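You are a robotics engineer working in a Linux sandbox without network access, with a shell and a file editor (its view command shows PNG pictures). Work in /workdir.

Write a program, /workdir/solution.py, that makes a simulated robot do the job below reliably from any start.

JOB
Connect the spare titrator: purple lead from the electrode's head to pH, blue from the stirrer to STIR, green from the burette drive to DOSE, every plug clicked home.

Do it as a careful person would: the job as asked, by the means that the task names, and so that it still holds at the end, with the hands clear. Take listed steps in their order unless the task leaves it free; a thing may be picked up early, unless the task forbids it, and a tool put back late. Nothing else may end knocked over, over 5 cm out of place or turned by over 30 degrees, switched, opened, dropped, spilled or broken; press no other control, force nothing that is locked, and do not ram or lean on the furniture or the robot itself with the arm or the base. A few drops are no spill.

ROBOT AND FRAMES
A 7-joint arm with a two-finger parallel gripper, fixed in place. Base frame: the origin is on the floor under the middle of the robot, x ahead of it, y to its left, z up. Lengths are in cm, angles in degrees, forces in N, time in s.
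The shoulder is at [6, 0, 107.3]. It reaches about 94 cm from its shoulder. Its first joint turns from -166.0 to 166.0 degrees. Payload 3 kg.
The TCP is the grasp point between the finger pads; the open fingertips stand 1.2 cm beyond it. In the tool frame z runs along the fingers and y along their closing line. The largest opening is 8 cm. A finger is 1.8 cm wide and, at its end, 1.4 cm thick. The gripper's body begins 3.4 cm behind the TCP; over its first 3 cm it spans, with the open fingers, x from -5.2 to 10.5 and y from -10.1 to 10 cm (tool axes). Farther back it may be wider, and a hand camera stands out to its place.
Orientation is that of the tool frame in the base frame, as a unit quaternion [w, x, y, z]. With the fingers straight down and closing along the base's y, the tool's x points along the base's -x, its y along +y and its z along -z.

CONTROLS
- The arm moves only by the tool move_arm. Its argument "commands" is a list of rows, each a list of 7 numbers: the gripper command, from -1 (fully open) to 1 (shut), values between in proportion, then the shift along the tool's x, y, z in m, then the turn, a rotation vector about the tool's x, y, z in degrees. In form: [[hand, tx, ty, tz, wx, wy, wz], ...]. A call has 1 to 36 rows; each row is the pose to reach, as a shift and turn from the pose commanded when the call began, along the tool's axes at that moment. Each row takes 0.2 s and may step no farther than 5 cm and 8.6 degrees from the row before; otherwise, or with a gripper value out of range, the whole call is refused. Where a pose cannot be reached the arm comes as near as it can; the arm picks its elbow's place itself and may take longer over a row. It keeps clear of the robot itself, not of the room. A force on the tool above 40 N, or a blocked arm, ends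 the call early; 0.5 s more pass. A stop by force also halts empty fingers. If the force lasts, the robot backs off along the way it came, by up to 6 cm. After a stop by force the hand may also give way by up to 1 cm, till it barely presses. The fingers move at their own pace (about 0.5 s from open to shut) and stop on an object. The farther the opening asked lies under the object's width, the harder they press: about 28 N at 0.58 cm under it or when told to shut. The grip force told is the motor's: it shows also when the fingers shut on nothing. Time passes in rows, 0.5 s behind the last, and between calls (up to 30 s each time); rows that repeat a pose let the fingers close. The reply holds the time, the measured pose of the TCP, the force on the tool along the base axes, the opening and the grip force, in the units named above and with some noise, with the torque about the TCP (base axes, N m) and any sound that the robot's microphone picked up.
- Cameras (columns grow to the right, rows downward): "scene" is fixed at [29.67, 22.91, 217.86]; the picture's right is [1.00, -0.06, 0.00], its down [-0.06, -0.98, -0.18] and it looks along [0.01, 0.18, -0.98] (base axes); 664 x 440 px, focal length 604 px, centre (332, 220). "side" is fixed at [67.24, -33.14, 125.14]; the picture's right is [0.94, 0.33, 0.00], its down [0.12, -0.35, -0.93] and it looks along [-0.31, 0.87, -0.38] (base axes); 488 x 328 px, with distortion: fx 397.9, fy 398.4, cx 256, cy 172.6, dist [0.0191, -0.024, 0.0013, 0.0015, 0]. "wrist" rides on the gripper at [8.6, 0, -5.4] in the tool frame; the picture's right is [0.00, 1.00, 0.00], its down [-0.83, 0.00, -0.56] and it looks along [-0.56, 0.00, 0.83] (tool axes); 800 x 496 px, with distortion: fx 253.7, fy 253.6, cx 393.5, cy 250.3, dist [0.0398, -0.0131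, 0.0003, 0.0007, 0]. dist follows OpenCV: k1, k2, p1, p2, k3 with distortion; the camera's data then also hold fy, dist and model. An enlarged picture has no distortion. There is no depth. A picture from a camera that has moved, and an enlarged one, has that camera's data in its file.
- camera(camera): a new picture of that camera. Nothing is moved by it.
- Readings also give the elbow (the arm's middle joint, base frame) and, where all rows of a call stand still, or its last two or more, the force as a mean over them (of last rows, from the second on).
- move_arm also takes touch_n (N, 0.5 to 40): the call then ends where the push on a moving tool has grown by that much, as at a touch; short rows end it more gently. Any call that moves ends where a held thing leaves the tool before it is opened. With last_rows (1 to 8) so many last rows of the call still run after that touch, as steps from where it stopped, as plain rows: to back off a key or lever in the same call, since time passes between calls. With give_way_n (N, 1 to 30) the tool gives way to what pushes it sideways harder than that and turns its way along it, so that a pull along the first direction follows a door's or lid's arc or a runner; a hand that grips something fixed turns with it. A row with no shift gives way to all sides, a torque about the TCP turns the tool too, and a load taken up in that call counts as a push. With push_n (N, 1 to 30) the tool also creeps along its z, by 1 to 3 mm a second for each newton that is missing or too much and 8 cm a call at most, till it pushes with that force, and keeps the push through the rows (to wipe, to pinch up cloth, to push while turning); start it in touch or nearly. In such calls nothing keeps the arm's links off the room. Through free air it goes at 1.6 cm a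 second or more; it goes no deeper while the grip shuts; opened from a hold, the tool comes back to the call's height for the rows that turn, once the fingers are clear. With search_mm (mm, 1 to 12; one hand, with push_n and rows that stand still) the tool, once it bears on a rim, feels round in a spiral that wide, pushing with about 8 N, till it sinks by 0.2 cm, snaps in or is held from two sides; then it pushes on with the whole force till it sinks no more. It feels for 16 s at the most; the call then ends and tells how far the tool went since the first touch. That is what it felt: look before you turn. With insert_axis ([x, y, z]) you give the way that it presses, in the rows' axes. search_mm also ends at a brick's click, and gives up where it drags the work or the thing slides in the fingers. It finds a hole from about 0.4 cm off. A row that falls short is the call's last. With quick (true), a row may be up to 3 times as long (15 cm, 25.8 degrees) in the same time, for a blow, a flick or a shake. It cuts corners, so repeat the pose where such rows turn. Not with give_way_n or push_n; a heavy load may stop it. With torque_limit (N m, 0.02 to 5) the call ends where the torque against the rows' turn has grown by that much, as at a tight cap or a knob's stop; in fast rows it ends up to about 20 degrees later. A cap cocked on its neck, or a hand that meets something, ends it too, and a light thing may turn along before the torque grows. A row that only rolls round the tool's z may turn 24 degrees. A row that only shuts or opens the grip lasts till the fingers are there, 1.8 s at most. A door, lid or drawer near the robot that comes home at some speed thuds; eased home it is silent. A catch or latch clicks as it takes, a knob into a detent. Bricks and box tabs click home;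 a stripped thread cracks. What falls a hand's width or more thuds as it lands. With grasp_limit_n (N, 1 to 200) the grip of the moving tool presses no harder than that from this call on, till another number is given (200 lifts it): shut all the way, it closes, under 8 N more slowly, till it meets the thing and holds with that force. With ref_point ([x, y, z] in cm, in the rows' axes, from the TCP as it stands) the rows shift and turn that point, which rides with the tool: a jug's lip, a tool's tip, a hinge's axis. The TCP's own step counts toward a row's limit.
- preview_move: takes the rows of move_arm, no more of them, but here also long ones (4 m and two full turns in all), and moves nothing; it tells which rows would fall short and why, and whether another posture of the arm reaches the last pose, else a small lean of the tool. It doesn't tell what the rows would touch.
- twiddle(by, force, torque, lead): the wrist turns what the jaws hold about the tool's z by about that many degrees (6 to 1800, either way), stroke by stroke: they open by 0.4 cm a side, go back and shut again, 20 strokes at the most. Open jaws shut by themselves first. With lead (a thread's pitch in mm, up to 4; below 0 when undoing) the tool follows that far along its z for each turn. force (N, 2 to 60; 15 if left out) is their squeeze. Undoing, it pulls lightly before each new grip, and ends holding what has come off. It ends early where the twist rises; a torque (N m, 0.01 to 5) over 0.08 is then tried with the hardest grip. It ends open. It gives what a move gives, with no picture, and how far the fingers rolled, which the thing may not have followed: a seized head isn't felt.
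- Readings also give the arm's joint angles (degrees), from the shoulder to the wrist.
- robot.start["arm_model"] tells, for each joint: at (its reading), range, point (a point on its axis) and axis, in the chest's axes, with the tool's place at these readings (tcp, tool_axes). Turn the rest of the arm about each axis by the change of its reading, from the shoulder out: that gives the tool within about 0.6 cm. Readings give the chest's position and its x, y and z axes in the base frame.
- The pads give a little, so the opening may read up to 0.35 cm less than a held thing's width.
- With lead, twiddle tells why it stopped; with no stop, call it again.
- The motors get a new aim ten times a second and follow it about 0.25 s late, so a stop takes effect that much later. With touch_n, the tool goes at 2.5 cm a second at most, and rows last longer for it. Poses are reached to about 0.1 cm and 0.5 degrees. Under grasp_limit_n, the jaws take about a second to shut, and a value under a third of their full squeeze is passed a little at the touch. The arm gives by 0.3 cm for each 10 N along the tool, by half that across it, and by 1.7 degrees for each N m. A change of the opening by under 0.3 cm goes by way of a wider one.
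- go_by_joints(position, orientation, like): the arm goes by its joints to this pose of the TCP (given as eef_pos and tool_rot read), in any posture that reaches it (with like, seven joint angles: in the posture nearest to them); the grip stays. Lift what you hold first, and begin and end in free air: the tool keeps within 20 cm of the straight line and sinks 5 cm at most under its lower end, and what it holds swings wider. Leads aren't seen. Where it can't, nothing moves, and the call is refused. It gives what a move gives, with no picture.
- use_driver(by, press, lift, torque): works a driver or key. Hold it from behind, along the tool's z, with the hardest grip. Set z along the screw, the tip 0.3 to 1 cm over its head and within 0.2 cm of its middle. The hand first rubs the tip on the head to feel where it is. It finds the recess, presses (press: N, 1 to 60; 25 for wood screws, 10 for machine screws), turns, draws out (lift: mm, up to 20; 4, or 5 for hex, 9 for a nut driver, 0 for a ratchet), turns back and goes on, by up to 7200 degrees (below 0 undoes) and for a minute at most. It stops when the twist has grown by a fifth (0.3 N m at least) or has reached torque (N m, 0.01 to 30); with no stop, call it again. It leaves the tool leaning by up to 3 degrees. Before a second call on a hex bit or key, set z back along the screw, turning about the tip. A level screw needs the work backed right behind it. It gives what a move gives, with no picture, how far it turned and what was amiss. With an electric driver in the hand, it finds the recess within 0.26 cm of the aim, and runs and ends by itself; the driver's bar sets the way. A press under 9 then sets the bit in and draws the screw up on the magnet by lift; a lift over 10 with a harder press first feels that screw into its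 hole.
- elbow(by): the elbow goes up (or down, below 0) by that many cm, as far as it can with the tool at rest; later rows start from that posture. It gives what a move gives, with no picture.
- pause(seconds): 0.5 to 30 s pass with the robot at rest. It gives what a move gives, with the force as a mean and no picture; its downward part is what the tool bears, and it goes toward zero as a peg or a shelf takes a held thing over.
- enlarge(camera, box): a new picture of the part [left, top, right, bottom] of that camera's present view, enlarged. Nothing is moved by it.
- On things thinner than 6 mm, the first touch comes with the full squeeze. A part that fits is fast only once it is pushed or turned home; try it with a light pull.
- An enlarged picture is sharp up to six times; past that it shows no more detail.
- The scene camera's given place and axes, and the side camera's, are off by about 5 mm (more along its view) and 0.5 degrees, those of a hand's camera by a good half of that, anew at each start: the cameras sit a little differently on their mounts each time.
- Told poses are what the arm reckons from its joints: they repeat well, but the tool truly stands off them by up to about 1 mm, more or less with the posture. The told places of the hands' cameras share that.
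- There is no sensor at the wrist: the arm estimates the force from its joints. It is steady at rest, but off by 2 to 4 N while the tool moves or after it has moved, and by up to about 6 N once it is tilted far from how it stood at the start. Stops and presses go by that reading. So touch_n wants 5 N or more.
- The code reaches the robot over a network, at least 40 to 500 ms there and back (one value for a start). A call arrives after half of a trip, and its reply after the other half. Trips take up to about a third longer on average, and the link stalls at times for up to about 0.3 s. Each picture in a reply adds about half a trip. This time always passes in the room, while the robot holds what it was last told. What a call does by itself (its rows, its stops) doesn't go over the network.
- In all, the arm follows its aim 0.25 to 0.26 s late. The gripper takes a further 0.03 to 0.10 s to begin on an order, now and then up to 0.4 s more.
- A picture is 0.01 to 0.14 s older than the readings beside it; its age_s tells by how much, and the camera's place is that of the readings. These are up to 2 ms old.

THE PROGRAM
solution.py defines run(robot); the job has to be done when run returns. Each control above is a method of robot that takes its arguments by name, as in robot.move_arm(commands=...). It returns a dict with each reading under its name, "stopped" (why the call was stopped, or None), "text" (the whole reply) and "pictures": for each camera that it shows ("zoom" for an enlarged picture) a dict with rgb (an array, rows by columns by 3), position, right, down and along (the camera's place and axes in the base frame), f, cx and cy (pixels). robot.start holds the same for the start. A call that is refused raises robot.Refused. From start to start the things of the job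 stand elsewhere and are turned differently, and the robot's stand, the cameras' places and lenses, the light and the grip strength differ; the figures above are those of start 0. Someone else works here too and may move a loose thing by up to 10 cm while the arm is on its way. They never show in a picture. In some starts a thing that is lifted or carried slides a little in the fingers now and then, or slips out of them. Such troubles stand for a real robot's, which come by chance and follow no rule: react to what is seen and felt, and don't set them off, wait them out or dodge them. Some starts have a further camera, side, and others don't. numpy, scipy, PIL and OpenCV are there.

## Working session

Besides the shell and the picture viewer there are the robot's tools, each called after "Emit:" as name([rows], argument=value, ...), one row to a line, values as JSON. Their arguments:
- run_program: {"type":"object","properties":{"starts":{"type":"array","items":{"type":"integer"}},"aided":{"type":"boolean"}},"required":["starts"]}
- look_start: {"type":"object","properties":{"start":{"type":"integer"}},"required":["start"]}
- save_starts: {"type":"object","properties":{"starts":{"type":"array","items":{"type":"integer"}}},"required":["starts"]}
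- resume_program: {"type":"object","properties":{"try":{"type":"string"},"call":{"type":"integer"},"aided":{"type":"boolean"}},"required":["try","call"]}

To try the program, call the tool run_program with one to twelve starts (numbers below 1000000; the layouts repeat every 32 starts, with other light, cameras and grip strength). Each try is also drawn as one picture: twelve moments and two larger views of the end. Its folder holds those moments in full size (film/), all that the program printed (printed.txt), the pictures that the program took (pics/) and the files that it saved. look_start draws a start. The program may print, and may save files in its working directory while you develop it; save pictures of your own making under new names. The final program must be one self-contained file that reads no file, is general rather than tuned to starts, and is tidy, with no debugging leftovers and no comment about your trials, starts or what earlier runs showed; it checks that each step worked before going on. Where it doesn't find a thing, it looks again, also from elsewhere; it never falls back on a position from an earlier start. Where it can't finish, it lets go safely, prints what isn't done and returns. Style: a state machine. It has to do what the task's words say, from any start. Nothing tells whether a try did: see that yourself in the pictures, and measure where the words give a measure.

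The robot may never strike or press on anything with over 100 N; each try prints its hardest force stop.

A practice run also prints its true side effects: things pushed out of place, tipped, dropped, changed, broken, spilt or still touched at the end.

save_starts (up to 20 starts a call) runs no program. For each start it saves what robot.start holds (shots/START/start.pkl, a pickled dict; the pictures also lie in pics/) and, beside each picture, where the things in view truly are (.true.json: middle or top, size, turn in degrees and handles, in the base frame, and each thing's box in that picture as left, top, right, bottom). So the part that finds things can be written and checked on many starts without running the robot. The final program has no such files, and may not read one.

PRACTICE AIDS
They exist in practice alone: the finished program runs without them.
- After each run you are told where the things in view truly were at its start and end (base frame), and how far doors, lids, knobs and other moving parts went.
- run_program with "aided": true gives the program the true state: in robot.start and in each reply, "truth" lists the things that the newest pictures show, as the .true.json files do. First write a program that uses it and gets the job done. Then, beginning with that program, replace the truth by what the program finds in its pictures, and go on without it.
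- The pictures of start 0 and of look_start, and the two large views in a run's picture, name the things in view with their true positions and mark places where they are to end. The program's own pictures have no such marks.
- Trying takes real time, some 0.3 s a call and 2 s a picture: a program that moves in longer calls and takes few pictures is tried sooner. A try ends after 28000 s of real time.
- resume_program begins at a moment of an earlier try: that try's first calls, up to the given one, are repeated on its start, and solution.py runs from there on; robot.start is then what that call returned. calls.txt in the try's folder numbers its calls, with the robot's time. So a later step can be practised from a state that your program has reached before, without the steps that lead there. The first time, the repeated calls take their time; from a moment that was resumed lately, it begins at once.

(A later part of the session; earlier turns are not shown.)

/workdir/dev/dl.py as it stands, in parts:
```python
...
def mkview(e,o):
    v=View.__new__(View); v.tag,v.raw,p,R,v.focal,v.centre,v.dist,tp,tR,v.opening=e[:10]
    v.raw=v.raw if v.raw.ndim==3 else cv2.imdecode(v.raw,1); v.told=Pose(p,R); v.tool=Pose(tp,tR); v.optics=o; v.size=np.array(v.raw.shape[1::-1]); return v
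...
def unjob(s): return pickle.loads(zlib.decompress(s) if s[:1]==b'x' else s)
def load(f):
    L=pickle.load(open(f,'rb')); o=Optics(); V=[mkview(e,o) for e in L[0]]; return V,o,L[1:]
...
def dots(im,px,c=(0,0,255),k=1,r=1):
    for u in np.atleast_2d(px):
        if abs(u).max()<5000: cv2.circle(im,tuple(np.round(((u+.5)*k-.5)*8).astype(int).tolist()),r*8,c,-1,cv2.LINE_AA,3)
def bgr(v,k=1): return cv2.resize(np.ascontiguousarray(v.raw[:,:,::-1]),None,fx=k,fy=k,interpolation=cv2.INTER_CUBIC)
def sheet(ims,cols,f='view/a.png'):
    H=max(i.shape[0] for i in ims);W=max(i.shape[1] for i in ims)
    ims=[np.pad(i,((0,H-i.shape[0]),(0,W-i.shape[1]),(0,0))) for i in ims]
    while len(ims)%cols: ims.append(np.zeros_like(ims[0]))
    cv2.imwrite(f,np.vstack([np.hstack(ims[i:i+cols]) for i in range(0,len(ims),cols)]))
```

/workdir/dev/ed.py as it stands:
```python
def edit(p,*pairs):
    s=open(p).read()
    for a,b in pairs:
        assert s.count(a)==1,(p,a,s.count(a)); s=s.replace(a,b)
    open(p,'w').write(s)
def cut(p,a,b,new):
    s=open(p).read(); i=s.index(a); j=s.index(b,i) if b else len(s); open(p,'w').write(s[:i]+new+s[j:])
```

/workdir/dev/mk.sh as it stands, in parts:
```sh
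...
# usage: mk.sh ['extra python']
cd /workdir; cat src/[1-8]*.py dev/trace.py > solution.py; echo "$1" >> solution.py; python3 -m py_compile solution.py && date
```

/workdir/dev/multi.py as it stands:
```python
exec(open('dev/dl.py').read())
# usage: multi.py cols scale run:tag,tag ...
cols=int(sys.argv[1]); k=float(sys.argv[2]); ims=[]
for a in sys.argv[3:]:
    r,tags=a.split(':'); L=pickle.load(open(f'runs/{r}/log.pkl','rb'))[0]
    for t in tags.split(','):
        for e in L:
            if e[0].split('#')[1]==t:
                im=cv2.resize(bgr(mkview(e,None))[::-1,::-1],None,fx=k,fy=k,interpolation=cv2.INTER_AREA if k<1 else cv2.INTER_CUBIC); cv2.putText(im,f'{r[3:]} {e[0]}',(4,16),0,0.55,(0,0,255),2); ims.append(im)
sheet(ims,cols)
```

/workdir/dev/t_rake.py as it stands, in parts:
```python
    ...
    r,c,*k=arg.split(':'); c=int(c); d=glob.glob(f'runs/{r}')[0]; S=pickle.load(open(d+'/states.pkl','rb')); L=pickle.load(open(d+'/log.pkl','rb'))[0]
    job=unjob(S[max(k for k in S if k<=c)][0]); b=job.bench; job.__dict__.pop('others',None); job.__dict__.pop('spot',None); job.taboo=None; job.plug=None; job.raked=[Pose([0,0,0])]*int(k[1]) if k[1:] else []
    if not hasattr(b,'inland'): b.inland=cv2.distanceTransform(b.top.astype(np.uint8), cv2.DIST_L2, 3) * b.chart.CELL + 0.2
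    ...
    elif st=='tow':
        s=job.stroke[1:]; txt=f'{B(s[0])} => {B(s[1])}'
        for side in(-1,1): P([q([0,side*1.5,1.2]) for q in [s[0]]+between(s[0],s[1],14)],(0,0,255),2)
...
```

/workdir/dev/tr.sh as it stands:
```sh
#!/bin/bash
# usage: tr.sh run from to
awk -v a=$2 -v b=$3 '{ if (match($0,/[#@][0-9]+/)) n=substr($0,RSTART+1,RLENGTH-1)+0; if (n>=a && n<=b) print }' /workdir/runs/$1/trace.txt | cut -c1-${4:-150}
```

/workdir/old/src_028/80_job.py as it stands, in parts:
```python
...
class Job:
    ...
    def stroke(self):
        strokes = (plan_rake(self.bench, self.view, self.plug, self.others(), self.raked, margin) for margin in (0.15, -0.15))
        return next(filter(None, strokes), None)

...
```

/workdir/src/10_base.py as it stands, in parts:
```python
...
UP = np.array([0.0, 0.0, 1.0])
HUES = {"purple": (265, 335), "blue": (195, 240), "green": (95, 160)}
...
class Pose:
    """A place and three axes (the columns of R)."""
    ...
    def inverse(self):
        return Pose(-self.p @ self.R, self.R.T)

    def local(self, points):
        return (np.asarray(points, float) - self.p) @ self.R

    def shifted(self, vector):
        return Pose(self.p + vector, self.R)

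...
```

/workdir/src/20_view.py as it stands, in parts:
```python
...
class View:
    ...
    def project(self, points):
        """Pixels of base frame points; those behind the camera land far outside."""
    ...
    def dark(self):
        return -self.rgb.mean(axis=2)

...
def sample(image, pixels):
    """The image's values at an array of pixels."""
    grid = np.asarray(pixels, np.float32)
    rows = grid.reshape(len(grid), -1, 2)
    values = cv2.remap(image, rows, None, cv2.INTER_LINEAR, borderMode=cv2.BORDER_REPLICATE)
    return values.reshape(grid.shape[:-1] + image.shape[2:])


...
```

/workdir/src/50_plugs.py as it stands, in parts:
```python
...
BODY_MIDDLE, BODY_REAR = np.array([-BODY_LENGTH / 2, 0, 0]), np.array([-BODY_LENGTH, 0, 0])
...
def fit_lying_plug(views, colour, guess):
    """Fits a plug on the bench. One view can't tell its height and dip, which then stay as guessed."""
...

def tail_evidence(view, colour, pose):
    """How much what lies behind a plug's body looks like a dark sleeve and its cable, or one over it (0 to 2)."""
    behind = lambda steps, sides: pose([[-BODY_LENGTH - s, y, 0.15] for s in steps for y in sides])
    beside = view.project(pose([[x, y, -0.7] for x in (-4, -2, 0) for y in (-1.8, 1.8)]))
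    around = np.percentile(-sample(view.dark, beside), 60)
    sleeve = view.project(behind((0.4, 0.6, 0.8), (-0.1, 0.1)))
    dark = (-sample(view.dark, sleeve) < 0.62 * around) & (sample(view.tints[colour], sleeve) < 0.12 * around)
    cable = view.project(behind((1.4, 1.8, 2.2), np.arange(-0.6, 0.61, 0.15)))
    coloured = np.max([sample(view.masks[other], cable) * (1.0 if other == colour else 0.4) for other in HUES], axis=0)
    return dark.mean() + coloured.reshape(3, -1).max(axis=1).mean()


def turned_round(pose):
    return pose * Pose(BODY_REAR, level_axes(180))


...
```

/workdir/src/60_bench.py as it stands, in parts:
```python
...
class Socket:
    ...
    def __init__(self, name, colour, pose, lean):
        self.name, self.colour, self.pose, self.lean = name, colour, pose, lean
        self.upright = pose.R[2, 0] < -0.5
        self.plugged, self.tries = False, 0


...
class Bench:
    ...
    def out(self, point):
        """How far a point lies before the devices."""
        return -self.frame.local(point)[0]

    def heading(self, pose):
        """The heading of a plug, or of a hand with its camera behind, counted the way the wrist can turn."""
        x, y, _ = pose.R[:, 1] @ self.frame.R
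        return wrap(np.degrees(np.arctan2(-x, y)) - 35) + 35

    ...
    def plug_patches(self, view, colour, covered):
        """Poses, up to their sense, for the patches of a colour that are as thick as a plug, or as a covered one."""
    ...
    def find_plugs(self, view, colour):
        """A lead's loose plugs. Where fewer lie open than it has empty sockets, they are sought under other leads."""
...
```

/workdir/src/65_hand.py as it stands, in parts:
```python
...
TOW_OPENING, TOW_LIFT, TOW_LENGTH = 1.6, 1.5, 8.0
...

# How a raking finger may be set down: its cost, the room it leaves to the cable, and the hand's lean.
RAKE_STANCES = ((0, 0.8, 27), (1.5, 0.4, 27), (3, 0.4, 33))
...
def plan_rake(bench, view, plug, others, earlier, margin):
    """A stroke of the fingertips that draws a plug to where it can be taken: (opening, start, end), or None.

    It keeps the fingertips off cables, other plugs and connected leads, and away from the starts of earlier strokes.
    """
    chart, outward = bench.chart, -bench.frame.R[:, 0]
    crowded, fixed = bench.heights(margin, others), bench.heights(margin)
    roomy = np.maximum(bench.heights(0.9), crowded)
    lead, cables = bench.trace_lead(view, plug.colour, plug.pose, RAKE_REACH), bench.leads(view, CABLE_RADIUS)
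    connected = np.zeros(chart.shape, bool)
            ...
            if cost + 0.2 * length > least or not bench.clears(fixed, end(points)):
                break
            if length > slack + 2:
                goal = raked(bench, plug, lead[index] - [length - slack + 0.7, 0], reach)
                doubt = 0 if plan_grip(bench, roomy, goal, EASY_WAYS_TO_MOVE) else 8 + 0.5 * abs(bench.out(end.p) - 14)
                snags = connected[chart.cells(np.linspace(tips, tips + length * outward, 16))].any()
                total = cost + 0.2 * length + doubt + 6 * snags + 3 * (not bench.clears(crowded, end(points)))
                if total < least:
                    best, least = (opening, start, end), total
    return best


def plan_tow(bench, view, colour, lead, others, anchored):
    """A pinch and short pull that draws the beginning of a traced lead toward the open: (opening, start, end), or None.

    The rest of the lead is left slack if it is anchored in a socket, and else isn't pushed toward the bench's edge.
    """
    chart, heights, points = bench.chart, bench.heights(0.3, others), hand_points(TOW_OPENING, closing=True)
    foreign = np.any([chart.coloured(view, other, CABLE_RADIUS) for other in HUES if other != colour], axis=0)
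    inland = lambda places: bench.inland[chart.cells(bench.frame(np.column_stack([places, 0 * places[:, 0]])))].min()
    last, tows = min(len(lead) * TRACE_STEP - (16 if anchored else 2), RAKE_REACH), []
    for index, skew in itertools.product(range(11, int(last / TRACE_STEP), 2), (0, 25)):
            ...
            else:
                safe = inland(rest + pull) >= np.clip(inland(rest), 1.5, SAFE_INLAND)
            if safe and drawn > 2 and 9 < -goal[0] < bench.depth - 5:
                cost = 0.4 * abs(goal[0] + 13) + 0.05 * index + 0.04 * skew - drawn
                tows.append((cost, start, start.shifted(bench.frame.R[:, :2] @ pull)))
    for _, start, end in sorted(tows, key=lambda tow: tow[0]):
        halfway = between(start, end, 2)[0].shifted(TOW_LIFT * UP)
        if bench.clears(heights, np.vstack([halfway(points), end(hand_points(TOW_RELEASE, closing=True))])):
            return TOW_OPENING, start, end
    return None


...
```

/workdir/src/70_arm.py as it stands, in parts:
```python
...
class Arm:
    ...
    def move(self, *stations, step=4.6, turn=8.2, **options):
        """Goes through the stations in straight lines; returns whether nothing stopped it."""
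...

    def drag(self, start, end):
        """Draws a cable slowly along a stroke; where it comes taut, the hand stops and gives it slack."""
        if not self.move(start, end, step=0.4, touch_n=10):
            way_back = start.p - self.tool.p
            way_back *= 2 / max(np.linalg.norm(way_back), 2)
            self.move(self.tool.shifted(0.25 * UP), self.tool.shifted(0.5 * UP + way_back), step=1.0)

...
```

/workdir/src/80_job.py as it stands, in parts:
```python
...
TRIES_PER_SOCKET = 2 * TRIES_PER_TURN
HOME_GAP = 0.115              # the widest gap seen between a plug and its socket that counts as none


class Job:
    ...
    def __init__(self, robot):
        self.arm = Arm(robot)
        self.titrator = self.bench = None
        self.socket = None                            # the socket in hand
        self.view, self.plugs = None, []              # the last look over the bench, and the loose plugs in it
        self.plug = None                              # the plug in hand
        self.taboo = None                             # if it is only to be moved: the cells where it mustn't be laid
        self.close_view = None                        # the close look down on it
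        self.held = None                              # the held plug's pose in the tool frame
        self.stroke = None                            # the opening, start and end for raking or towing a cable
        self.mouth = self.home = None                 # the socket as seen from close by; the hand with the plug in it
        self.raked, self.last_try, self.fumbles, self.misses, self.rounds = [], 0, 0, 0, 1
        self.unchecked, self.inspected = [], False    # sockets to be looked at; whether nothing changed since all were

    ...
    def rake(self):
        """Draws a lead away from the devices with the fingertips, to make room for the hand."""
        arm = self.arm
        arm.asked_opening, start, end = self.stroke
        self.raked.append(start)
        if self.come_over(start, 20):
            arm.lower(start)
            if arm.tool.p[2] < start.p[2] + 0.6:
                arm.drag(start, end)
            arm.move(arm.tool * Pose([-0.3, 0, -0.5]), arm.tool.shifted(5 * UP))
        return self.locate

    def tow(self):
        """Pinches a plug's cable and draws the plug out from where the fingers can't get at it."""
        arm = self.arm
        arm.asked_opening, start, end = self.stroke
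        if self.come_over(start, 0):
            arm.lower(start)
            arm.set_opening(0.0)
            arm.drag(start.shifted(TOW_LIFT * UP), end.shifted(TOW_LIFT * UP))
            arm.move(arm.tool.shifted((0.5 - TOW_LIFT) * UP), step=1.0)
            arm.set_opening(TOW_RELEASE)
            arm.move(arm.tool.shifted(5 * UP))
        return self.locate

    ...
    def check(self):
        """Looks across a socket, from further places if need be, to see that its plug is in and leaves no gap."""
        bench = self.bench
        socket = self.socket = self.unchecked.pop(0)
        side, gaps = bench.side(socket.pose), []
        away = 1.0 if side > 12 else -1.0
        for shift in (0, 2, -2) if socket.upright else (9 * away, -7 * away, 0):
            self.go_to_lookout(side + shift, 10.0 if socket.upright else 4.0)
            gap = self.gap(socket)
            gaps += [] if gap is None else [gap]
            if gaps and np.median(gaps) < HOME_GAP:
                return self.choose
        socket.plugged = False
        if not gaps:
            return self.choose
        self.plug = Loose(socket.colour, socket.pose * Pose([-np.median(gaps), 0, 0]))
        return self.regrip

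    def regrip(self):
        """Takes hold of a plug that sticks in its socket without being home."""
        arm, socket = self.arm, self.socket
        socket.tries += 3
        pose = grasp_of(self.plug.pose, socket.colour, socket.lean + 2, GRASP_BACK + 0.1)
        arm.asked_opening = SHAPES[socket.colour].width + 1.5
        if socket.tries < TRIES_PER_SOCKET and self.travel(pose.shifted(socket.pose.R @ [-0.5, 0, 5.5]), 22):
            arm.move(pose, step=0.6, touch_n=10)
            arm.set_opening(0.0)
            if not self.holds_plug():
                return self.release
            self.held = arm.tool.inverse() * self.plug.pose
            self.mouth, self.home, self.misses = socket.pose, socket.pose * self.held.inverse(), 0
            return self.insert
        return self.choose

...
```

View /workdir/view/a.png

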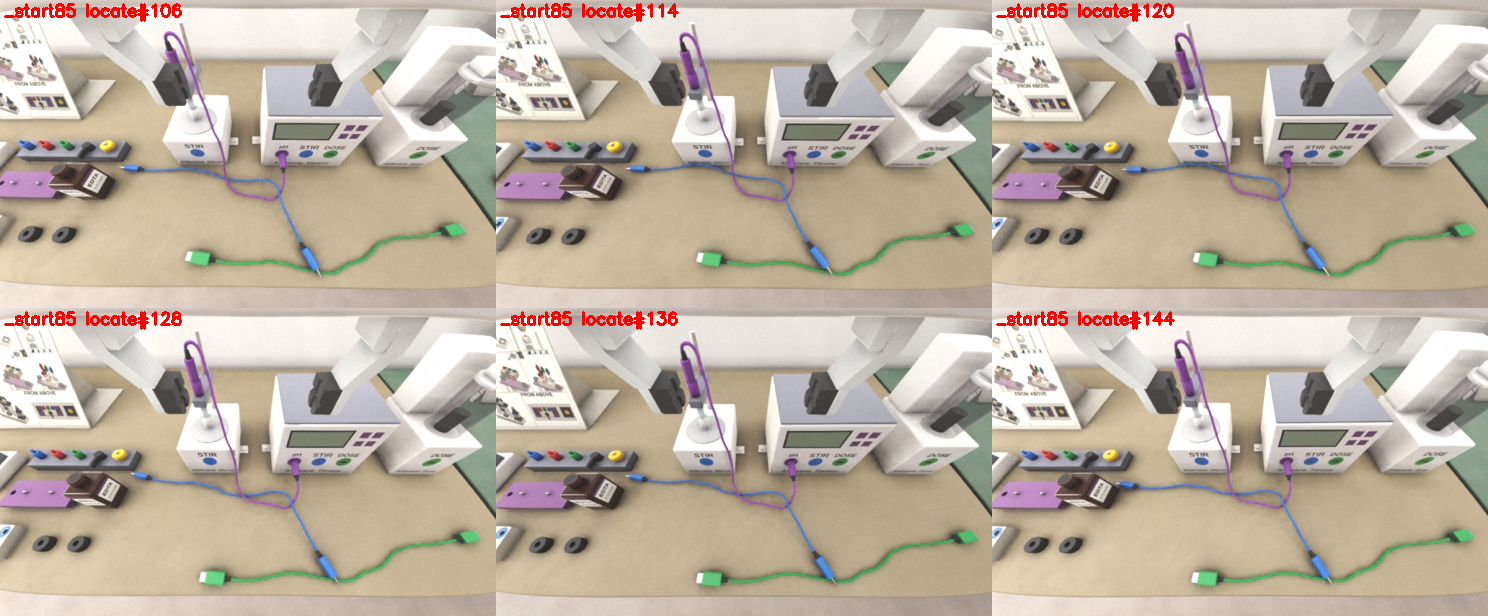

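```bash
cd /workdir && dev/tr.sh 037_start85 257 305 140; python3 dev/multi.py 3 0.62 037_start85:277,279,281,289,291,301
```

```text
choose @257 the burette drive 
locate @257 DOSE 
   #258 t404 move 6 u-14.02 v10.04 z26.90 h-0 F [0, 0, 0] w 3.2 [0, 1, 29, 127, 0, 52, -15]   
measure @259 DOSE green u13.49 v16.57 z0.65 h87
   #260 t408 move 13 u12.03 v16.71 z19.72 h88 F [1, 0, 0] w 2.31 [22, -4, 38, 145, 12, 37, -83]   
     fit_lying_plug u13.66 v16.55 z0.65 h87 dip 0.0 seen 0.98
grasp @261 DOSE 
   #262 t410 move 4 u11.02 v17.57 z4.00 h87 F [1, -1, 3] w 2.31 [6, 31, 47, 145, 40, 11, -124]   
     fit_lying_plug u13.63 v16.55 z0.71 h86 dip 0.5 seen 0.75
   #264 t411 move 1 u11.02 v16.64 z2.70 h86 F [-1, -1, 3] w 2.31 [9, 33, 43, 143, 38, 11, -122]   
   #265 t413 move 7 u11.01 v16.75 z1.66 h86 F [0, 0, 3] w 2.31 [10, 36, 43, 142, 38, 9, -122]   
   #266 t414 move 2 u11.02 v16.76 z1.66 h86 F [-1, 0, 0] w 1.6 [9, 36, 43, 143, 38, 8, -123]   
carry @266 DOSE 
   #267 t418 move 18 u-4.98 v4.87 z10.10 h0 F [0, -1, 1] w 1.6 [19, 28, 31, 134, 58, -15, -62]   
aim @267 DOSE 
     fit_held_plug [0.27, 0.02, 0.13] [-0.0, -4.9, -0.0]
     refit_socket [0.01, 0.04, 0.05] [0.0, 0.0, 0.0]
   #270 t420 move 4 u-4.97 v4.15 z5.84 h-0 F [-3, -1, -2] w 1.6 [15, 38, 34, 130, 55, -20, -64]   
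insert @270 DOSE 
   #271 t422 move 3 u-4.98 v3.47 z5.83 h0 F [-1, 1, -1] w 1.6 [18, 38, 32, 128, 56, -19, -65]   
   #272 t425 move 12 u-4.98 v2.69 z5.86 h-0 F [-19, 2, 6] w 1.6 [22, 37, 28, 126, 59, -17, -65] snap  
   #273 t425 move 1 u-4.98 v2.69 z5.85 h-0 F [-6, 0, 1] w 1.6 [21, 37, 29, 126, 58, -17, -65]   
release @273 DOSE 
   #274 t427 move 2 u-4.99 v2.59 z5.86 h-0 F [-1, -1, 0] w 3.2 [21, 37, 28, 126, 58, -17, -65]   
   #275 t428 move 2 u-5.02 v3.18 z11.33 h-0 F [0, -1, 0] w 3.2 [36, 25, 13, 130, 62, -7, -62]   
choose @275 DOSE 
check @275 DOSE 
   #276 t430 move 7 u-13.91 v4.06 z27.05 h0 F [2, 1, 2] w 3.2 [65, 12, -35, 115, 8, 55, -20]   
     refit_socket [0.02, -0.02, -0.06] [0.0, 0.0, 0.0]
     fit_seated_plug green [-0.15, -0.01, -0.01] [2.7, 0.4, 0.8]
   #278 t432 move 4 u2.03 v3.94 z26.91 h-0 F [-1, 0, 1] w 3.2 [78, 9, -32, 118, 5, 54, -1]   
     refit_socket [0.07, -0.03, -0.01] [0.0, 0.0, 0.0]
     fit_seated_plug green [-0.13, 0.0, -0.01] [-3.1, -0.1, -0.6]
   #280 t433 move 2 u-4.96 v3.94 z26.97 h0 F [0, 1, 3] w 3.2 [72, 10, -33, 118, 7, 55, -10]   
     refit_socket [0.04, -0.05, -0.06] [0.0, 0.0, 0.0]
     fit_seated_plug green [-0.09, -0.02, -0.01] [-1.0, -0.6, -0.2]
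regrip @281 DOSE 
   #282 t435 move 7 u-5.15 v3.33 z11.42 h0 F [-1, -1, 0] w 3.2 [46, 26, 3, 121, 110, -4, -107]   
   #283 t438 move 10 u-4.95 v2.82 z5.76 h-0 F [-1, -1, 0] w 3.2 [56, 35, -8, 116, 123, 2, -117]   
   #284 t439 move 2 u-4.94 v2.83 z5.77 h-0 F [-1, 2, 0] w 1.6 [56, 35, -8, 116, 123, 2, -117]   
insert @284 DOSE 
   #285 t442 move 8 u-4.94 v2.82 z5.78 h0 F [-2, 0, 2] w 1.6 [56, 35, -8, 116, 123, 2, -117]  stopped in row 8: the force on the tool change
release @285 DOSE 
   #286 t443 move 2 u-4.96 v2.72 z5.79 h0 F [0, 1, 1] w 3.2 [55, 35, -8, 115, 122, 2, -117]   
   #287 t444 move 2 u-4.95 v3.31 z11.26 h-0 F [-1, -1, 0] w 3.2 [47, 26, 2, 121, 107, -4, -104]   
choose @287 DOSE 
check @287 DOSE 
   #288 t446 move 7 u-14.07 v3.90 z27.05 h-0 F [-1, 0, 3] w 3.2 [70, 14, -41, 114, 11, 56, -21]   
     refit_socket [0.05, -0.0, -0.04] [0.0, 0.0, 0.0]
     fit_seated_plug green [-0.13, -0.01, -0.01] [2.7, 0.8, 0.7]
   #290 t448 move 4 u2.03 v4.03 z26.98 h0 F [1, -1, 2] w 3.2 [80, 9, -34, 118, 6, 54, -2]   
     refit_socket [0.06, -0.03, -0.04] [0.0, 0.0, 0.0]
     fit_seated_plug green [-0.12, 0.0, -0.01] [-2.7, -0.4, -0.8]
   #292 t449 move 2 u-5.05 v4.03 z26.99 h0 F [0, 2, 1] w 3.2 [74, 9, -36, 118, 8, 54, -10]   
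     refit_socket [0.06, -0.06, -0.04] [0.0, 0.0, 0.0]
     fit_seated_plug green [-0.14, -0.01, -0.0] [-0.5, -0.0, -0.4]
regrip @293 DOSE 
   #294 t452 move 7 u-5.08 v3.35 z11.35 h-0 F [0, 0, 2] w 3.2 [43, 27, 7, 120, 111, -5, -109]   
   #295 t455 move 10 u-4.89 v2.79 z5.88 h-0 F [1, 1, 1] w 3.2 [55, 35, -7, 115, 125, 2, -119]   
   #296 t456 move 2 u-4.96 v2.79 z5.89 h-0 F [-1, -2, 2] w 1.6 [55, 35, -7, 115, 125, 2, -119]   
insert @296 DOSE 
   #297 t458 move 8 u-4.96 v2.78 z5.91 h-0 F [-3, 0, 0] w 1.6 [55, 35, -7, 115, 124, 1, -118]  stopped in row 8: the force on the tool chang
release @297 DOSE 
   #298 t459 move 2 u-4.99 v2.67 z5.98 h0 F [-1, 1, 2] w 3.2 [55, 35, -8, 115, 125, 2, -119]   
   #299 t460 move 2 u-4.99 v3.18 z11.46 h0 F [-1, 1, 0] w 3.2 [45, 26, 4, 121, 107, -4, -105]   
choose @299 DOSE 
check @299 DOSE 
   #300 t462 move 7 u-14.14 v4.10 z26.90 h0 F [0, 2, 3] w 3.2 [65, 12, -36, 115, 9, 55, -20]   
     refit_socket [0.05, -0.03, -0.08] [0.0, 0.0, 0.0]
     fit_seated_plug green [-0.11, -0.01, -0.01] [2.5, -0.0, 0.2]
choose @301 DOSE 
inspect @301 DOSE 
choose @301 DOSE 
check @301 DOSE 
   #302 t464 move 4 u-31.54 v4.03 z27.03 h-0 F [0, 0, 2] w 3.2 [49, 26, -38, 99, 18, 62, -40]   
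     refit_socket [0.04, -0.02, -0.1] [0.0, 0.0, 0.0]
     fit_seated_plug green [-0.07, 0.0, -0.02] [1.9, 0.1, -0.1]
choose @303 the burette drive 
check @303 the burette drive 
   #304 t466 move 4 u-13.96 v3.96 z26.99 h-0 F [1, 0, 2] w 3.2 [68, 13, -38, 115, 9, 55, -20]   
     refit_socket [0.04, 0.02, -0.05] [0.0, 0.0, 0.0]
     fit_seated_plug green [-0.13, -0.01, -0.01] [2.3, 0.2, 0.4]
```

View /workdir/view/a.png

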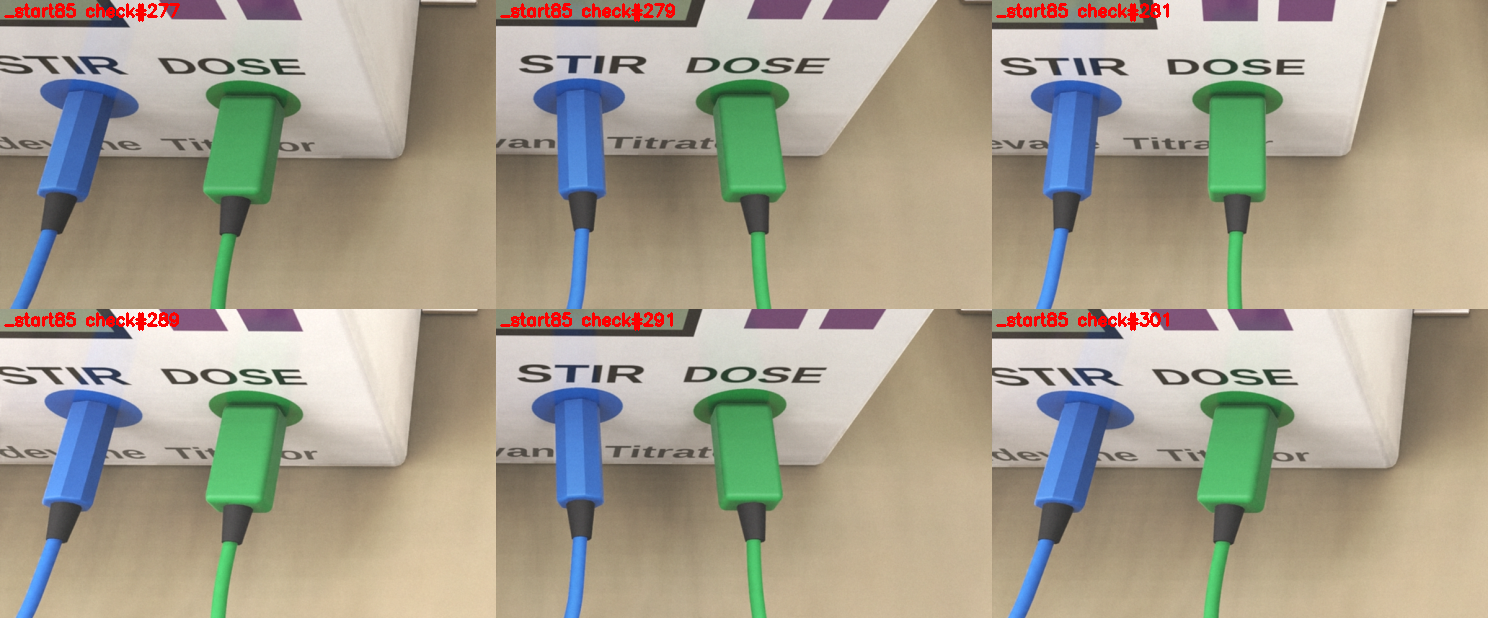

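```bash
cd /workdir && python3 - <<'EOF'
exec(open('dev/ed.py').read())
edit('src/60_bench.py',
('''        self.plugged, self.tries = False, 0
''','''        self.plugged, self.tries, self.pushes = False, 0, 0
'''))
edit('src/70_arm.py',
('''    def drag(self, start, end):
        """Draws a cable slowly along a stroke; where it comes taut, the hand stops and gives it slack."""
        if not self.move(start, end, step=0.4, touch_n=10):
''','''    def drag(self, start, end, wary):
        """Draws a cable along a stroke. A wary hand goes slowly; where a lead comes taut, it stops and gives slack."""
        if not wary:
            self.move(start, end, step=1.0)
        elif not self.move(start, end, step=0.4, touch_n=10):
'''))
edit('src/65_hand.py',
('''# How a raking finger may be set down''','''# A move of the fingers that draws a cable; it is wary where it may pull at a connected lead.
Stroke = namedtuple("Stroke", "opening start end wary")
# How a raking finger may be set down'''),
('''    """A stroke of the fingertips that draws a plug to where it can be taken: (opening, start, end), or None.''',
 '''    """A stroke of the fingertips that draws a plug to where it can be taken, or None.'''),
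('''best, least = (opening, start, end), total''','''best, least = Stroke(opening, start, end, snags), total'''),
('''    """A pinch and short pull that draws the beginning of a traced lead toward the open: (opening, start, end), or None.''',
 '''    """A pinch and short pull that draws the beginning of a traced lead toward the open, or None.'''),
('''            return TOW_OPENING, start, end''','''            return Stroke(TOW_OPENING, start, end, True)'''))
edit('src/80_job.py',
('''# the opening, start and end for raking or towing a cable''','''# the stroke for raking or towing a cable'''),
('''        arm.asked_opening, start, end = self.stroke
        self.raked''','''        arm.asked_opening, start, end, wary = self.stroke
        self.raked'''),
('''arm.drag(start, end)''','''arm.drag(start, end, wary)'''),
('''        arm.asked_opening, start, end = self.stroke
        if self''','''        arm.asked_opening, start, end, wary = self.stroke
        if self'''),
('''end.shifted(TOW_LIFT * UP))
''','''end.shifted(TOW_LIFT * UP), wary)
'''),
('''HOME_GAP = 0.115              # the widest gap seen between a plug and its socket that counts as none
''','''HOME_GAPS = (0.115, 0.155, 0.195)  # the widest seen gap that counts as none: at first, and after each further push
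'''),
('''np.median(gaps) < HOME_GAP:''','''np.median(gaps) < HOME_GAPS[min(socket.pushes, len(HOME_GAPS) - 1)]:'''),
('''            self.held = arm.tool.inverse() * self.plug.pose
            self.mouth''','''            socket.pushes += 1
            self.held = arm.tool.inverse() * self.plug.pose
            self.mouth'''))
edit('dev/t_rake.py',("s=job.stroke[1:];","s=job.stroke[1:3];"))
edit('dev/trace.py',("job.__dict__.pop('spot',None);","job.__dict__.pop('spot',None); [k.__dict__.setdefault('pushes',0) for k in job.bench.sockets];"))
EOF
sed -n 1,10p src/80_job.py; dev/mk.sh "RESUME=('035_start85',226)"
```

```text
# ---------------------------------------------------------------- the job

LOOKOUT_HEIGHT, CARRY_HEIGHT, HOIST_HEIGHT = 27.0, 15.0, 33.0
AIM = Pose([-2.3, 0, 4.2])    # where a held plug waits, seen from its socket, so that both show clearly
TRIES_PER_TURN, ROUNDS = 8, 2  # the two sockets of a lead get two turns each in a round
TRIES_PER_SOCKET = 2 * TRIES_PER_TURN
HOME_GAPS = (0.115, 0.155, 0.195)  # the widest seen gap that counts as none: at first, and after each further push


class Job:
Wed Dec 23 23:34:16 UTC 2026
```

Emit:
resume_program(try="035_start85", call=226)

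```text
start 85: the program ran to its end; ended at 382 s after 44 calls; force stops 0; side effects: none; picture: runs/038_start85/film.png
truly, at the start (base frame, cm): green lead middle [40.0, 30.8, 74.3]; green plug middle [22.4, 44.8, 74.6], turned 51.0 degrees; green plug middle [57.3, 16.5, 74.6], turned -129.0 degrees; blue lead middle [36.4, 48.6, 74.3]; blue plug middle [23.1, 67.0, 74.7], turned 35.0 degrees; blue plug middle [49.3, 30.0, 74.7], turned -144.0 degrees; purple lead middle [38.8, 39.7, 74.3]; purple plug middle [17.7, 52.0, 74.7], turned 59.0 degrees; purple plug middle [59.8, 27.1, 74.7], turned -121.0 degrees; square titrant bottle middle [14.7, 69.2, 78.4], turned -45.0 degrees; head thumb nut middle [8.0, 63.9, 74.8], turned -45.0 degrees
truly, at the end (base frame, cm): green lead middle [39.9, 30.6, 74.3]; green plug middle [22.5, 44.8, 74.6], turned 51.0 degrees; green plug middle [57.2, 16.3, 74.6], turned -128.0 degrees; blue lead middle [33.2, 43.5, 77.0]; blue plug middle [32.1, 58.3, 79.0], turned -49.0 degrees; blue plug middle [47.8, 42.2, 79.0], turned 135.0 degrees; purple lead middle [34.1, 53.6, 83.2]; purple plug middle [36.9, 63.0, 94.6], turned -36.0 degrees; purple plug middle [36.1, 38.5, 74.7], turned -123.0 degrees; green case middle [70.9, 3.1, 74.8], turned -51.0 degrees; tin middle [76.9, 9.1, 74.8], turned -30.0 degrees
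truly, parts that move: mailer left inner wall turns from 90 (shut) to 0 (open) degrees: 0 at the start, 0 to 0 on the way, 0 at the end; mailer left wall top turns from 90 (shut) to 0 (open) degrees: 0 at the start, 0 to 0 on the way, 0 at the end; mailer left outer wall turns from 90 (shut) to 0 (open) degrees: 0 at the start, 0 to 0 on the way, 0 at the end; mailer left front ear turns from 90 (shut) to 0 (open) degrees: -0 at the start, -0 to -0 on the way, -0 at the end; mailer left back ear turns from 90 (shut) to 0 (open) degrees: 0 at the start, 0 to 0 on the way, 0 at the end
Not done: the purple lead isn't home in pH.
 ins | pH@226 loc mea loc mea mvp@243 loc | pH@259 loc ins fin cpu 12 MB 223 plugged [0, 1, 1, 1, 1, 1]
```

```bash
cd /workdir && dev/tr.sh 038_start85 226 300 130; python3 dev/multi.py 3 0.62 038_start85:228,230,232,234,236,238,240,251,253
```

```text
choose @226 the electrode's head 
inspect @226 the electrode's head 
choose @226 the electrode's head 
locate @226 pH 
   #227 t312 move 2 u14.01 v10.01 z26.96 h-0 F [1, -1, 1] w 3.2 [75, 1, -14, 127, 1, 52, 15]   
measure @228 pH purple u5.24 v15.43 z0.65 h-99
   #229 t316 move 15 u6.62 v15.16 z19.70 h-100 F [1, 1, -1] w 1.9 [66, -1, -11, 142, -8, 42, 115]   
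     fit_lying_plug u5.33 v15.78 z0.65 h-104 dip -0.0 seen 0.29
locate @230 pH 
   #231 t320 move 15 u6.64 v9.95 z27.08 h0 F [-1, 0, 1] w 1.9 [66, -2, -13, 130, 0, 52, 8]   
measure @232 pH purple u5.42 v15.55 z0.65 h-103
   #233 t325 move 15 u6.91 v15.33 z19.69 h-103 F [2, 0, -1] w 1.9 [60, -1, -5, 142, -7, 42, 118]   
     fit_lying_plug u5.32 v15.80 z0.64 h-104 dip 0.1 seen 0.33
locate @234 pH 
   #235 t328 move 15 u6.92 v9.98 z26.98 h0 F [0, 0, 0] w 1.9 [60, -1, -8, 130, 0, 51, 8]   
measure @236 pH purple u5.40 v14.82 z0.65 h-92
   #237 t332 move 13 u6.81 v14.82 z19.57 h-92 F [2, -1, -1] w 1.9 [56, -1, -1, 142, -7, 40, 107]   
     fit_lying_plug u5.33 v14.88 z0.66 h-90 dip -0.1 seen 0.62
     lies_covered COVERED
grasp @238 pH 
   #239 t334 move 4 u7.10 v15.75 z4.24 h-90 F [0, 0, -1] w 1.9 [72, 22, -16, 142, -13, 19, 115]   
     fit_lying_plug u5.42 v14.92 z0.87 h-92 dip 1.3 seen 0.67
   #241 t336 move 1 u7.07 v14.92 z2.89 h-92 F [-1, 1, 2] w 1.9 [73, 26, -16, 140, -8, 18, 113]   
   #242 t338 move 7 u7.13 v14.80 z1.83 h-92 F [1, 0, 1] w 1.9 [82, 29, -23, 139, 6, 17, 103]   
   #243 t339 move 2 u7.13 v14.80 z1.82 h-92 F [1, 0, 1] w 1.26 [82, 29, -23, 139, 6, 17, 103]   
lay_down @243 pH 
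     plan_spot purple u5.42 v14.92 z0.87 h-92 -> u5.52 v10.30 z0.65 h-68
   #244 t340 move 2 u7.11 v14.83 z3.58 h-92 F [0, 1, 0] w 1.26 [84, 26, -25, 140, 5, 19, 104]   
   #245 t342 move 4 u7.20 v10.89 z3.59 h-68 F [-1, -1, 1] w 1.26 [76, 28, -20, 135, -2, 16, 83]   
   #246 t342 move 1 u7.05 v10.90 z2.90 h-68 F [0, -1, 1] w 1.26 [77, 30, -20, 135, -2, 15, 84]   
   #247 t344 move 7 u7.18 v10.93 z1.81 h-68 F [1, 0, 5] w 1.26 [75, 31, -18, 135, -1, 14, 83]   
   #248 t346 move 2 u7.18 v10.93 z1.72 h-68 F [0, 0, 1] w 2.75 [75, 31, -18, 135, -1, 14, 83]   
   #249 t347 move 4 u7.21 v10.97 z6.70 h-68 F [0, 1, -1] w 2.75 [78, 23, -22, 137, -3, 20, 84]   
locate @249 pH 
   #250 t351 move 14 u7.22 v9.89 z26.97 h-0 F [0, 0, 0] w 2.75 [79, -1, -25, 130, -1, 52, 9]   
   #252 t353 move 2 u9.03 v10.04 z27.01 h-0 F [0, -1, -1] w 2.75 [79, -1, -24, 129, 0, 52, 10]   
   #254 t356 move 4 u-8.91 v9.93 z27.01 h-0 F [1, 2, 0] w 2.75 [68, -1, -32, 129, -1, 52, -9]   
   #256 t360 move 10 u27.92 v10.16 z27.11 h0 F [0, -1, 2] w 2.75 [92, 10, -19, 116, 4, 55, 26]   
   #258 t364 move 12 u-26.03 v10.02 z27.05 h0 F [1, 1, 2] w 2.75 [62, 11, -45, 118, 10, 55, -34]   
choose @259 pH 
locate @259 pH 
   #260 t366 move 4 u-14.02 v9.97 z26.95 h0 F [0, -1, 0] w 2.75 [70, 1, -40, 127, 0, 52, -16]   
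   #262 t368 move 2 u-8.91 v9.91 z27.01 h-0 F [0, 0, 1] w 2.75 [72, -1, -37, 129, 0, 52, -9]   
   #264 t371 move 4 u-25.94 v10.00 z27.02 h-0 F [0, -3, -1] w 2.75 [63, 11, -46, 118, 10, 54, -33]   
   #266 t375 move 8 u8.91 v10.02 z27.07 h-0 F [0, 2, 0] w 2.75 [80, -1, -25, 129, 0, 52, 11]   
   #268 t378 move 6 u27.96 v10.02 z27.05 h0 F [0, -1, 1] w 2.75 [94, 10, -21, 116, 4, 55, 26]   
choose @269 pH 
inspect @269 pH 
finish @269 pH 
   #270 t382 move 8 u-7.88 v9.99 z26.77 h-0 F [0, -1, 2] w 2.75 [72, -1, -35, 129, 0, 52, -8]   
```

View /workdir/view/a.png

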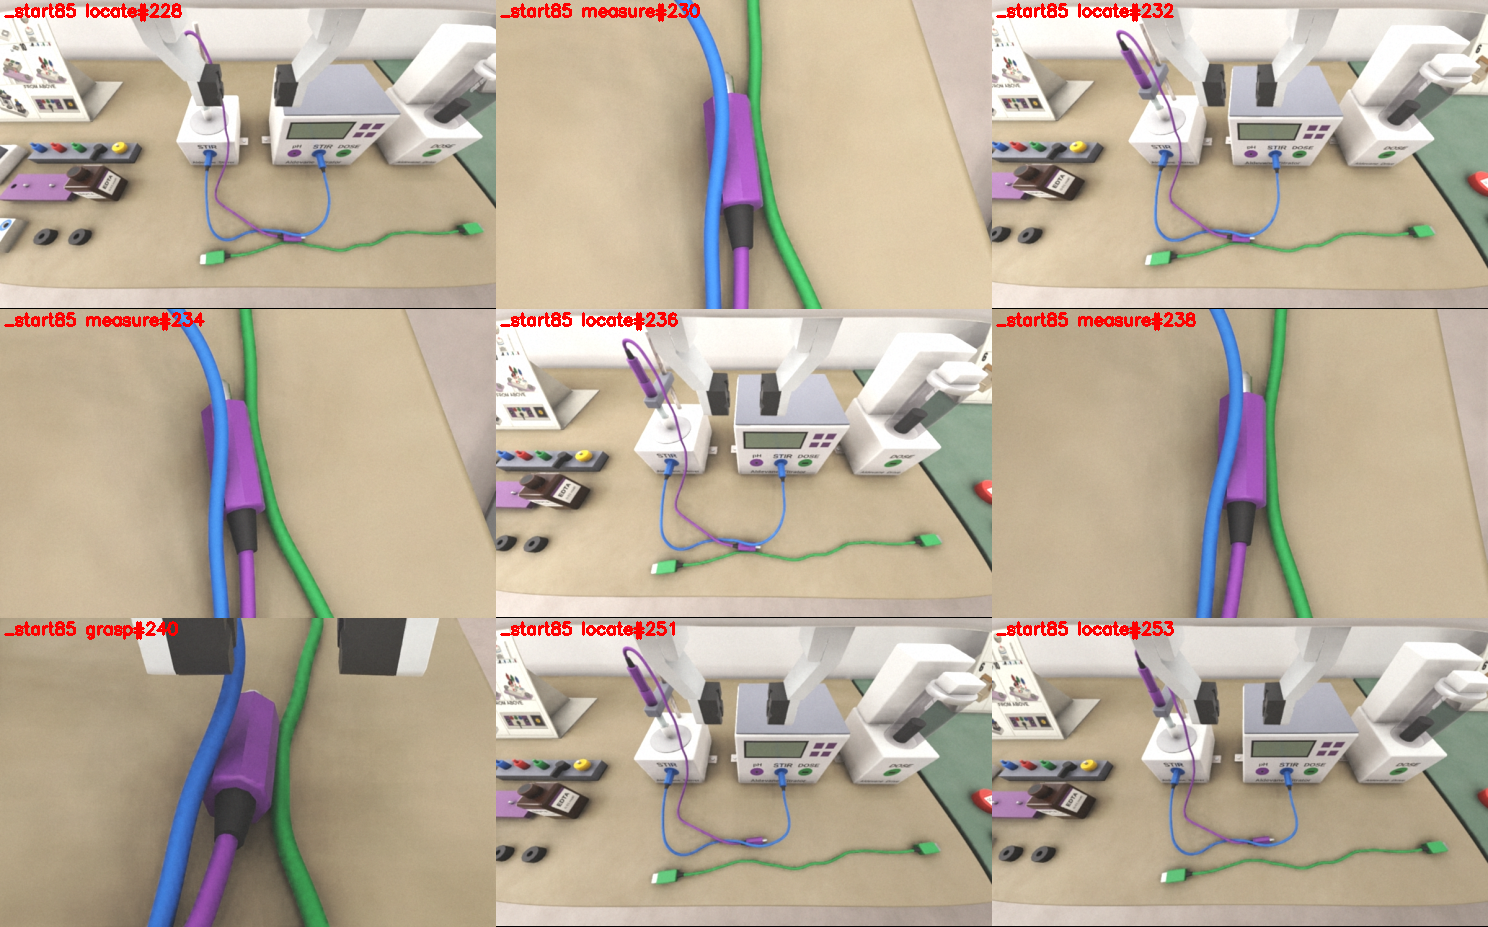

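```bash
cd /workdir && cat > dev/t_tail.py <<'EOF'
exec(open('dev/dl.py').read())
# usage: t_tail.py run colour call...
r,col=sys.argv[1:3]; d='runs/'+r; S=pickle.load(open(d+'/states.pkl','rb')); L=pickle.load(open(d+'/log.pkl','rb'))[0]
job=unjob(S[max(S)][0]); b=job.bench; ims=[]
for e in L:
    if e[0].startswith('locate') and int(sys.argv[4])>=int(e[0].split('#')[1])>=int(sys.argv[3]):
        v=mkview(e,job.arm.optics); out=[]
        for cov in (False,True):
          for g in b.plug_patches(v,col,cov):
            p,seen=fit_lying_plug([v],col,g); q=b.frame.local(p.p)
            if -q[0]<-2: continue
            out.append('%d u%.1f v%.1f h%.0f seen %.2f ev %.2f %.2f'%(cov,q[1],-q[0],b.heading(p),seen,tail_evidence(v,col,p),tail_evidence(v,col,turned_round(p))))
            px=v.project(p(BODY_MIDDLE)); im=bgr(v,4); dots(im,v.project(p([[0,0,0],[-3,0,0]])),(0,0,255),4,3)
            ims.append(cv2.getRectSubPix(im,(360,160),tuple((px*4).tolist()))[::-1,::-1].copy())
        print(e[0],out)
if ims: sheet(ims[:8],4)
EOF
python3 dev/t_tail.py 038_start85 purple 250 260
```

```text
locate#251 ['0 u7.1 v12.7 h97 seen 0.57 ev 0.38 0.75', '1 u7.1 v12.0 h82 seen 0.57 ev 0.40 0.31']
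locate#253 ['0 u6.6 v12.6 h97 seen 0.41 ev 0.40 0.57', '1 u7.1 v11.9 h80 seen 0.57 ev 0.40 0.11']
locate#255 ['0 u7.2 v12.7 h97 seen 0.40 ev 0.40 0.84', '1 u7.2 v12.1 h85 seen 0.47 ev 0.27 0.40']
locate#257 ['0 u52.9 v5.9 h143 seen 0.18 ev 0.01 1.00', '1 u6.9 v12.6 h96 seen 0.52 ev 0.00 0.78']
locate#259 ['1 u7.8 v12.9 h100 seen 0.33 ev 0.05 1.00']
```

View /workdir/view/a.png

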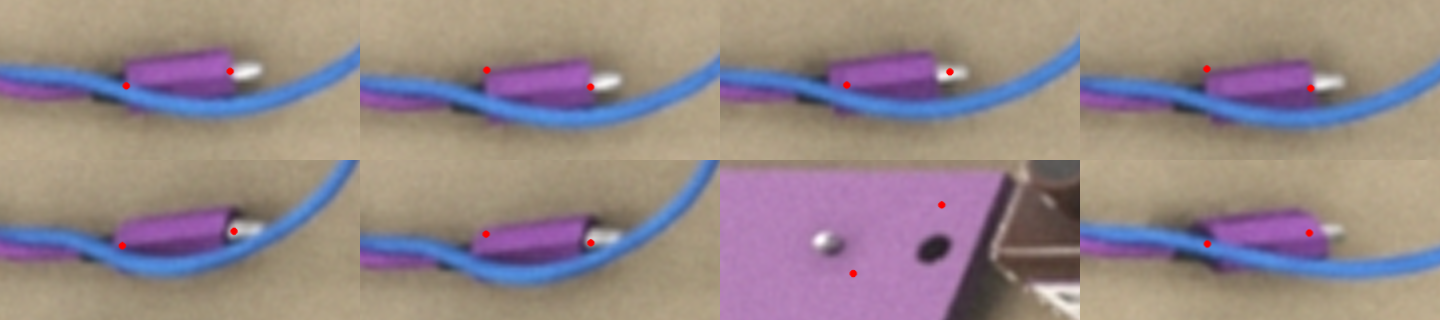

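```bash
cd /workdir && python3 - <<'EOF'
exec(open('dev/ed.py').read())
edit('src/50_plugs.py',
('''def tail_evidence(view, colour, pose):
    """How much what lies behind a plug's body looks like a dark sleeve and its cable, or one over it (0 to 2)."""''',
 '''def plug_evidence(view, colour, pose):
    """How much a body's ends look like a plug's (0 to 2): a dark sleeve or a bright pin, and a cable behind."""'''),
('''    cable = view.project(behind((1.4''','''    pin = view.project(pose([[x, y, 0.1] for x in (0.4, 0.7) for y in np.arange(-0.45, 0.46, 0.15)]))
    bright = np.max(-sample(view.dark, pin)) > 1.25 * around
    cable = view.project(behind((1.4'''),
('''    return dark.mean() + coloured''','''    return max(dark.mean(), 0.75 * bright) + coloured'''))
edit('src/60_bench.py',('tail_evidence','plug_evidence'))
edit('src/80_job.py',
('''AIM = Pose([-2.3, 0, 4.2])    # where''','''AIM = Pose([-2.3, 0, 4.2])         # where'''),
('''ROUNDS = 8, 2  # the two''','''ROUNDS = 8, 2      # the two'''))
EOF
sed -i 's/tail_evidence/plug_evidence/g' dev/t_tail.py
cat > dev/t_cover.py <<'EOF'
exec(open('dev/dl.py').read())
from multiprocessing import Pool
cv2.setNumThreads(1)
OLD={}; exec(''.join(open(f).read() for f in sorted(glob.glob('/workdir/old/src_035/[1-8]*.py'))),OLD)
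def one(d):
    try:
        S=pickle.load(open(d+'/states.pkl','rb')); L=pickle.load(open(d+'/log.pkl','rb'))[0]
    except Exception as e: return []
    out=[]; n=0
    for e in L:
        if not e[0].startswith('locate'): continue
        c=int(e[0].split('#')[1])
        if d.endswith('031_start70') and c>128 or d.endswith('035_start85') and c>104: continue
        job=unjob(S[max(k for k in S if k<=c)][0]); b=job.bench
        ob=OLD['Bench'].__new__(OLD['Bench']); ob.__dict__.update(b.__dict__)
        v=mkview(e,job.arm.optics); n+=1
        for col in HUES:
            A=ob.find_plugs(v,col); Bn=b.find_plugs(v,col)
            for tag,X,Y in(('L',A,Bn),('N',Bn,A)):
              for p in X:
                if any(np.linalg.norm(p.pose.p-q.pose.p)<1 for q in Y): continue
                px=v.project(p.middle); im=bgr(v,2); dots(im,v.project(p.pose([[0,0,0]])),(0,0,255),2,2); dots(im,v.project(p.pose([[-3,0,0]])),(0,255,255),2,2)
                im=cv2.getRectSubPix(im,(170,100),tuple((px*2).tolist()))[::-1,::-1].copy(); cv2.putText(im,f'{tag} {col[0]} {d[5:8]}_{d[14:]} {e[0][6:]}',(2,12),0,.45,(0,0,255),1); out.append(im)
    return [n]+out
ds=sorted(sum([glob.glob(f'runs/{r}*') for r in sys.argv[1:]],[]))
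R=[r for r in Pool(2).map(one,ds,1) if r]
ims=sum([r[1:] for r in R],[]); print(sum(r[0] for r in R),'views',len(ims),'differences')
if ims: sheet(ims[:81],9)
EOF
time python3 dev/t_cover.py 024 026 027 028 030 031 035 037 038
```

```text
598 views 53 differences
real	4m46.551s
user	8m10.211s
sys	0m25.675s
```

View /workdir/view/a.png

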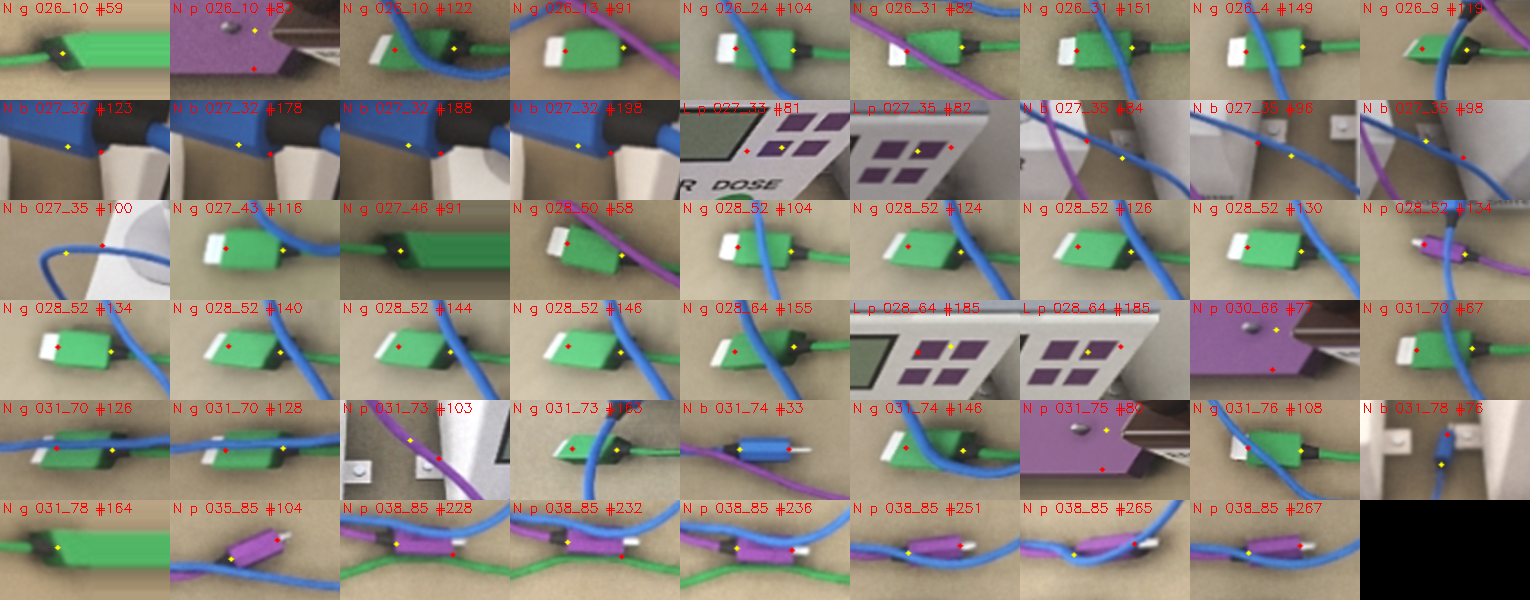

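```bash
cd /workdir && python3 - <<'EOF'
exec(open('dev/ed.py').read())
edit('src/50_plugs.py',
('''    pin = view.project(pose([[x, y, 0.1] for x in (0.4, 0.7) for y in np.arange(-0.45, 0.46, 0.15)]))
    bright = np.max(-sample(view.dark, pin)) > 1.25 * around
''','''    ahead = lambda sides: -sample(view.dark, view.project(pose([[x, y, 0.1] for x in (0.4, 0.7) for y in sides])))
    bright = ahead(np.arange(-0.45, 0.46, 0.15)).max() > 1.25 * max(around, *ahead((-1.8, -1.3, 1.3, 1.8)))
'''))
EOF
time python3 dev/t_cover.py 026_start10 027_start32 027_start35 030_start66 031_start73 031_start75 031_start78 028_start52 038
```

```text
190 views 22 differences
real	1m43.101s
user	2m37.279s
sys	0m7.934s
```

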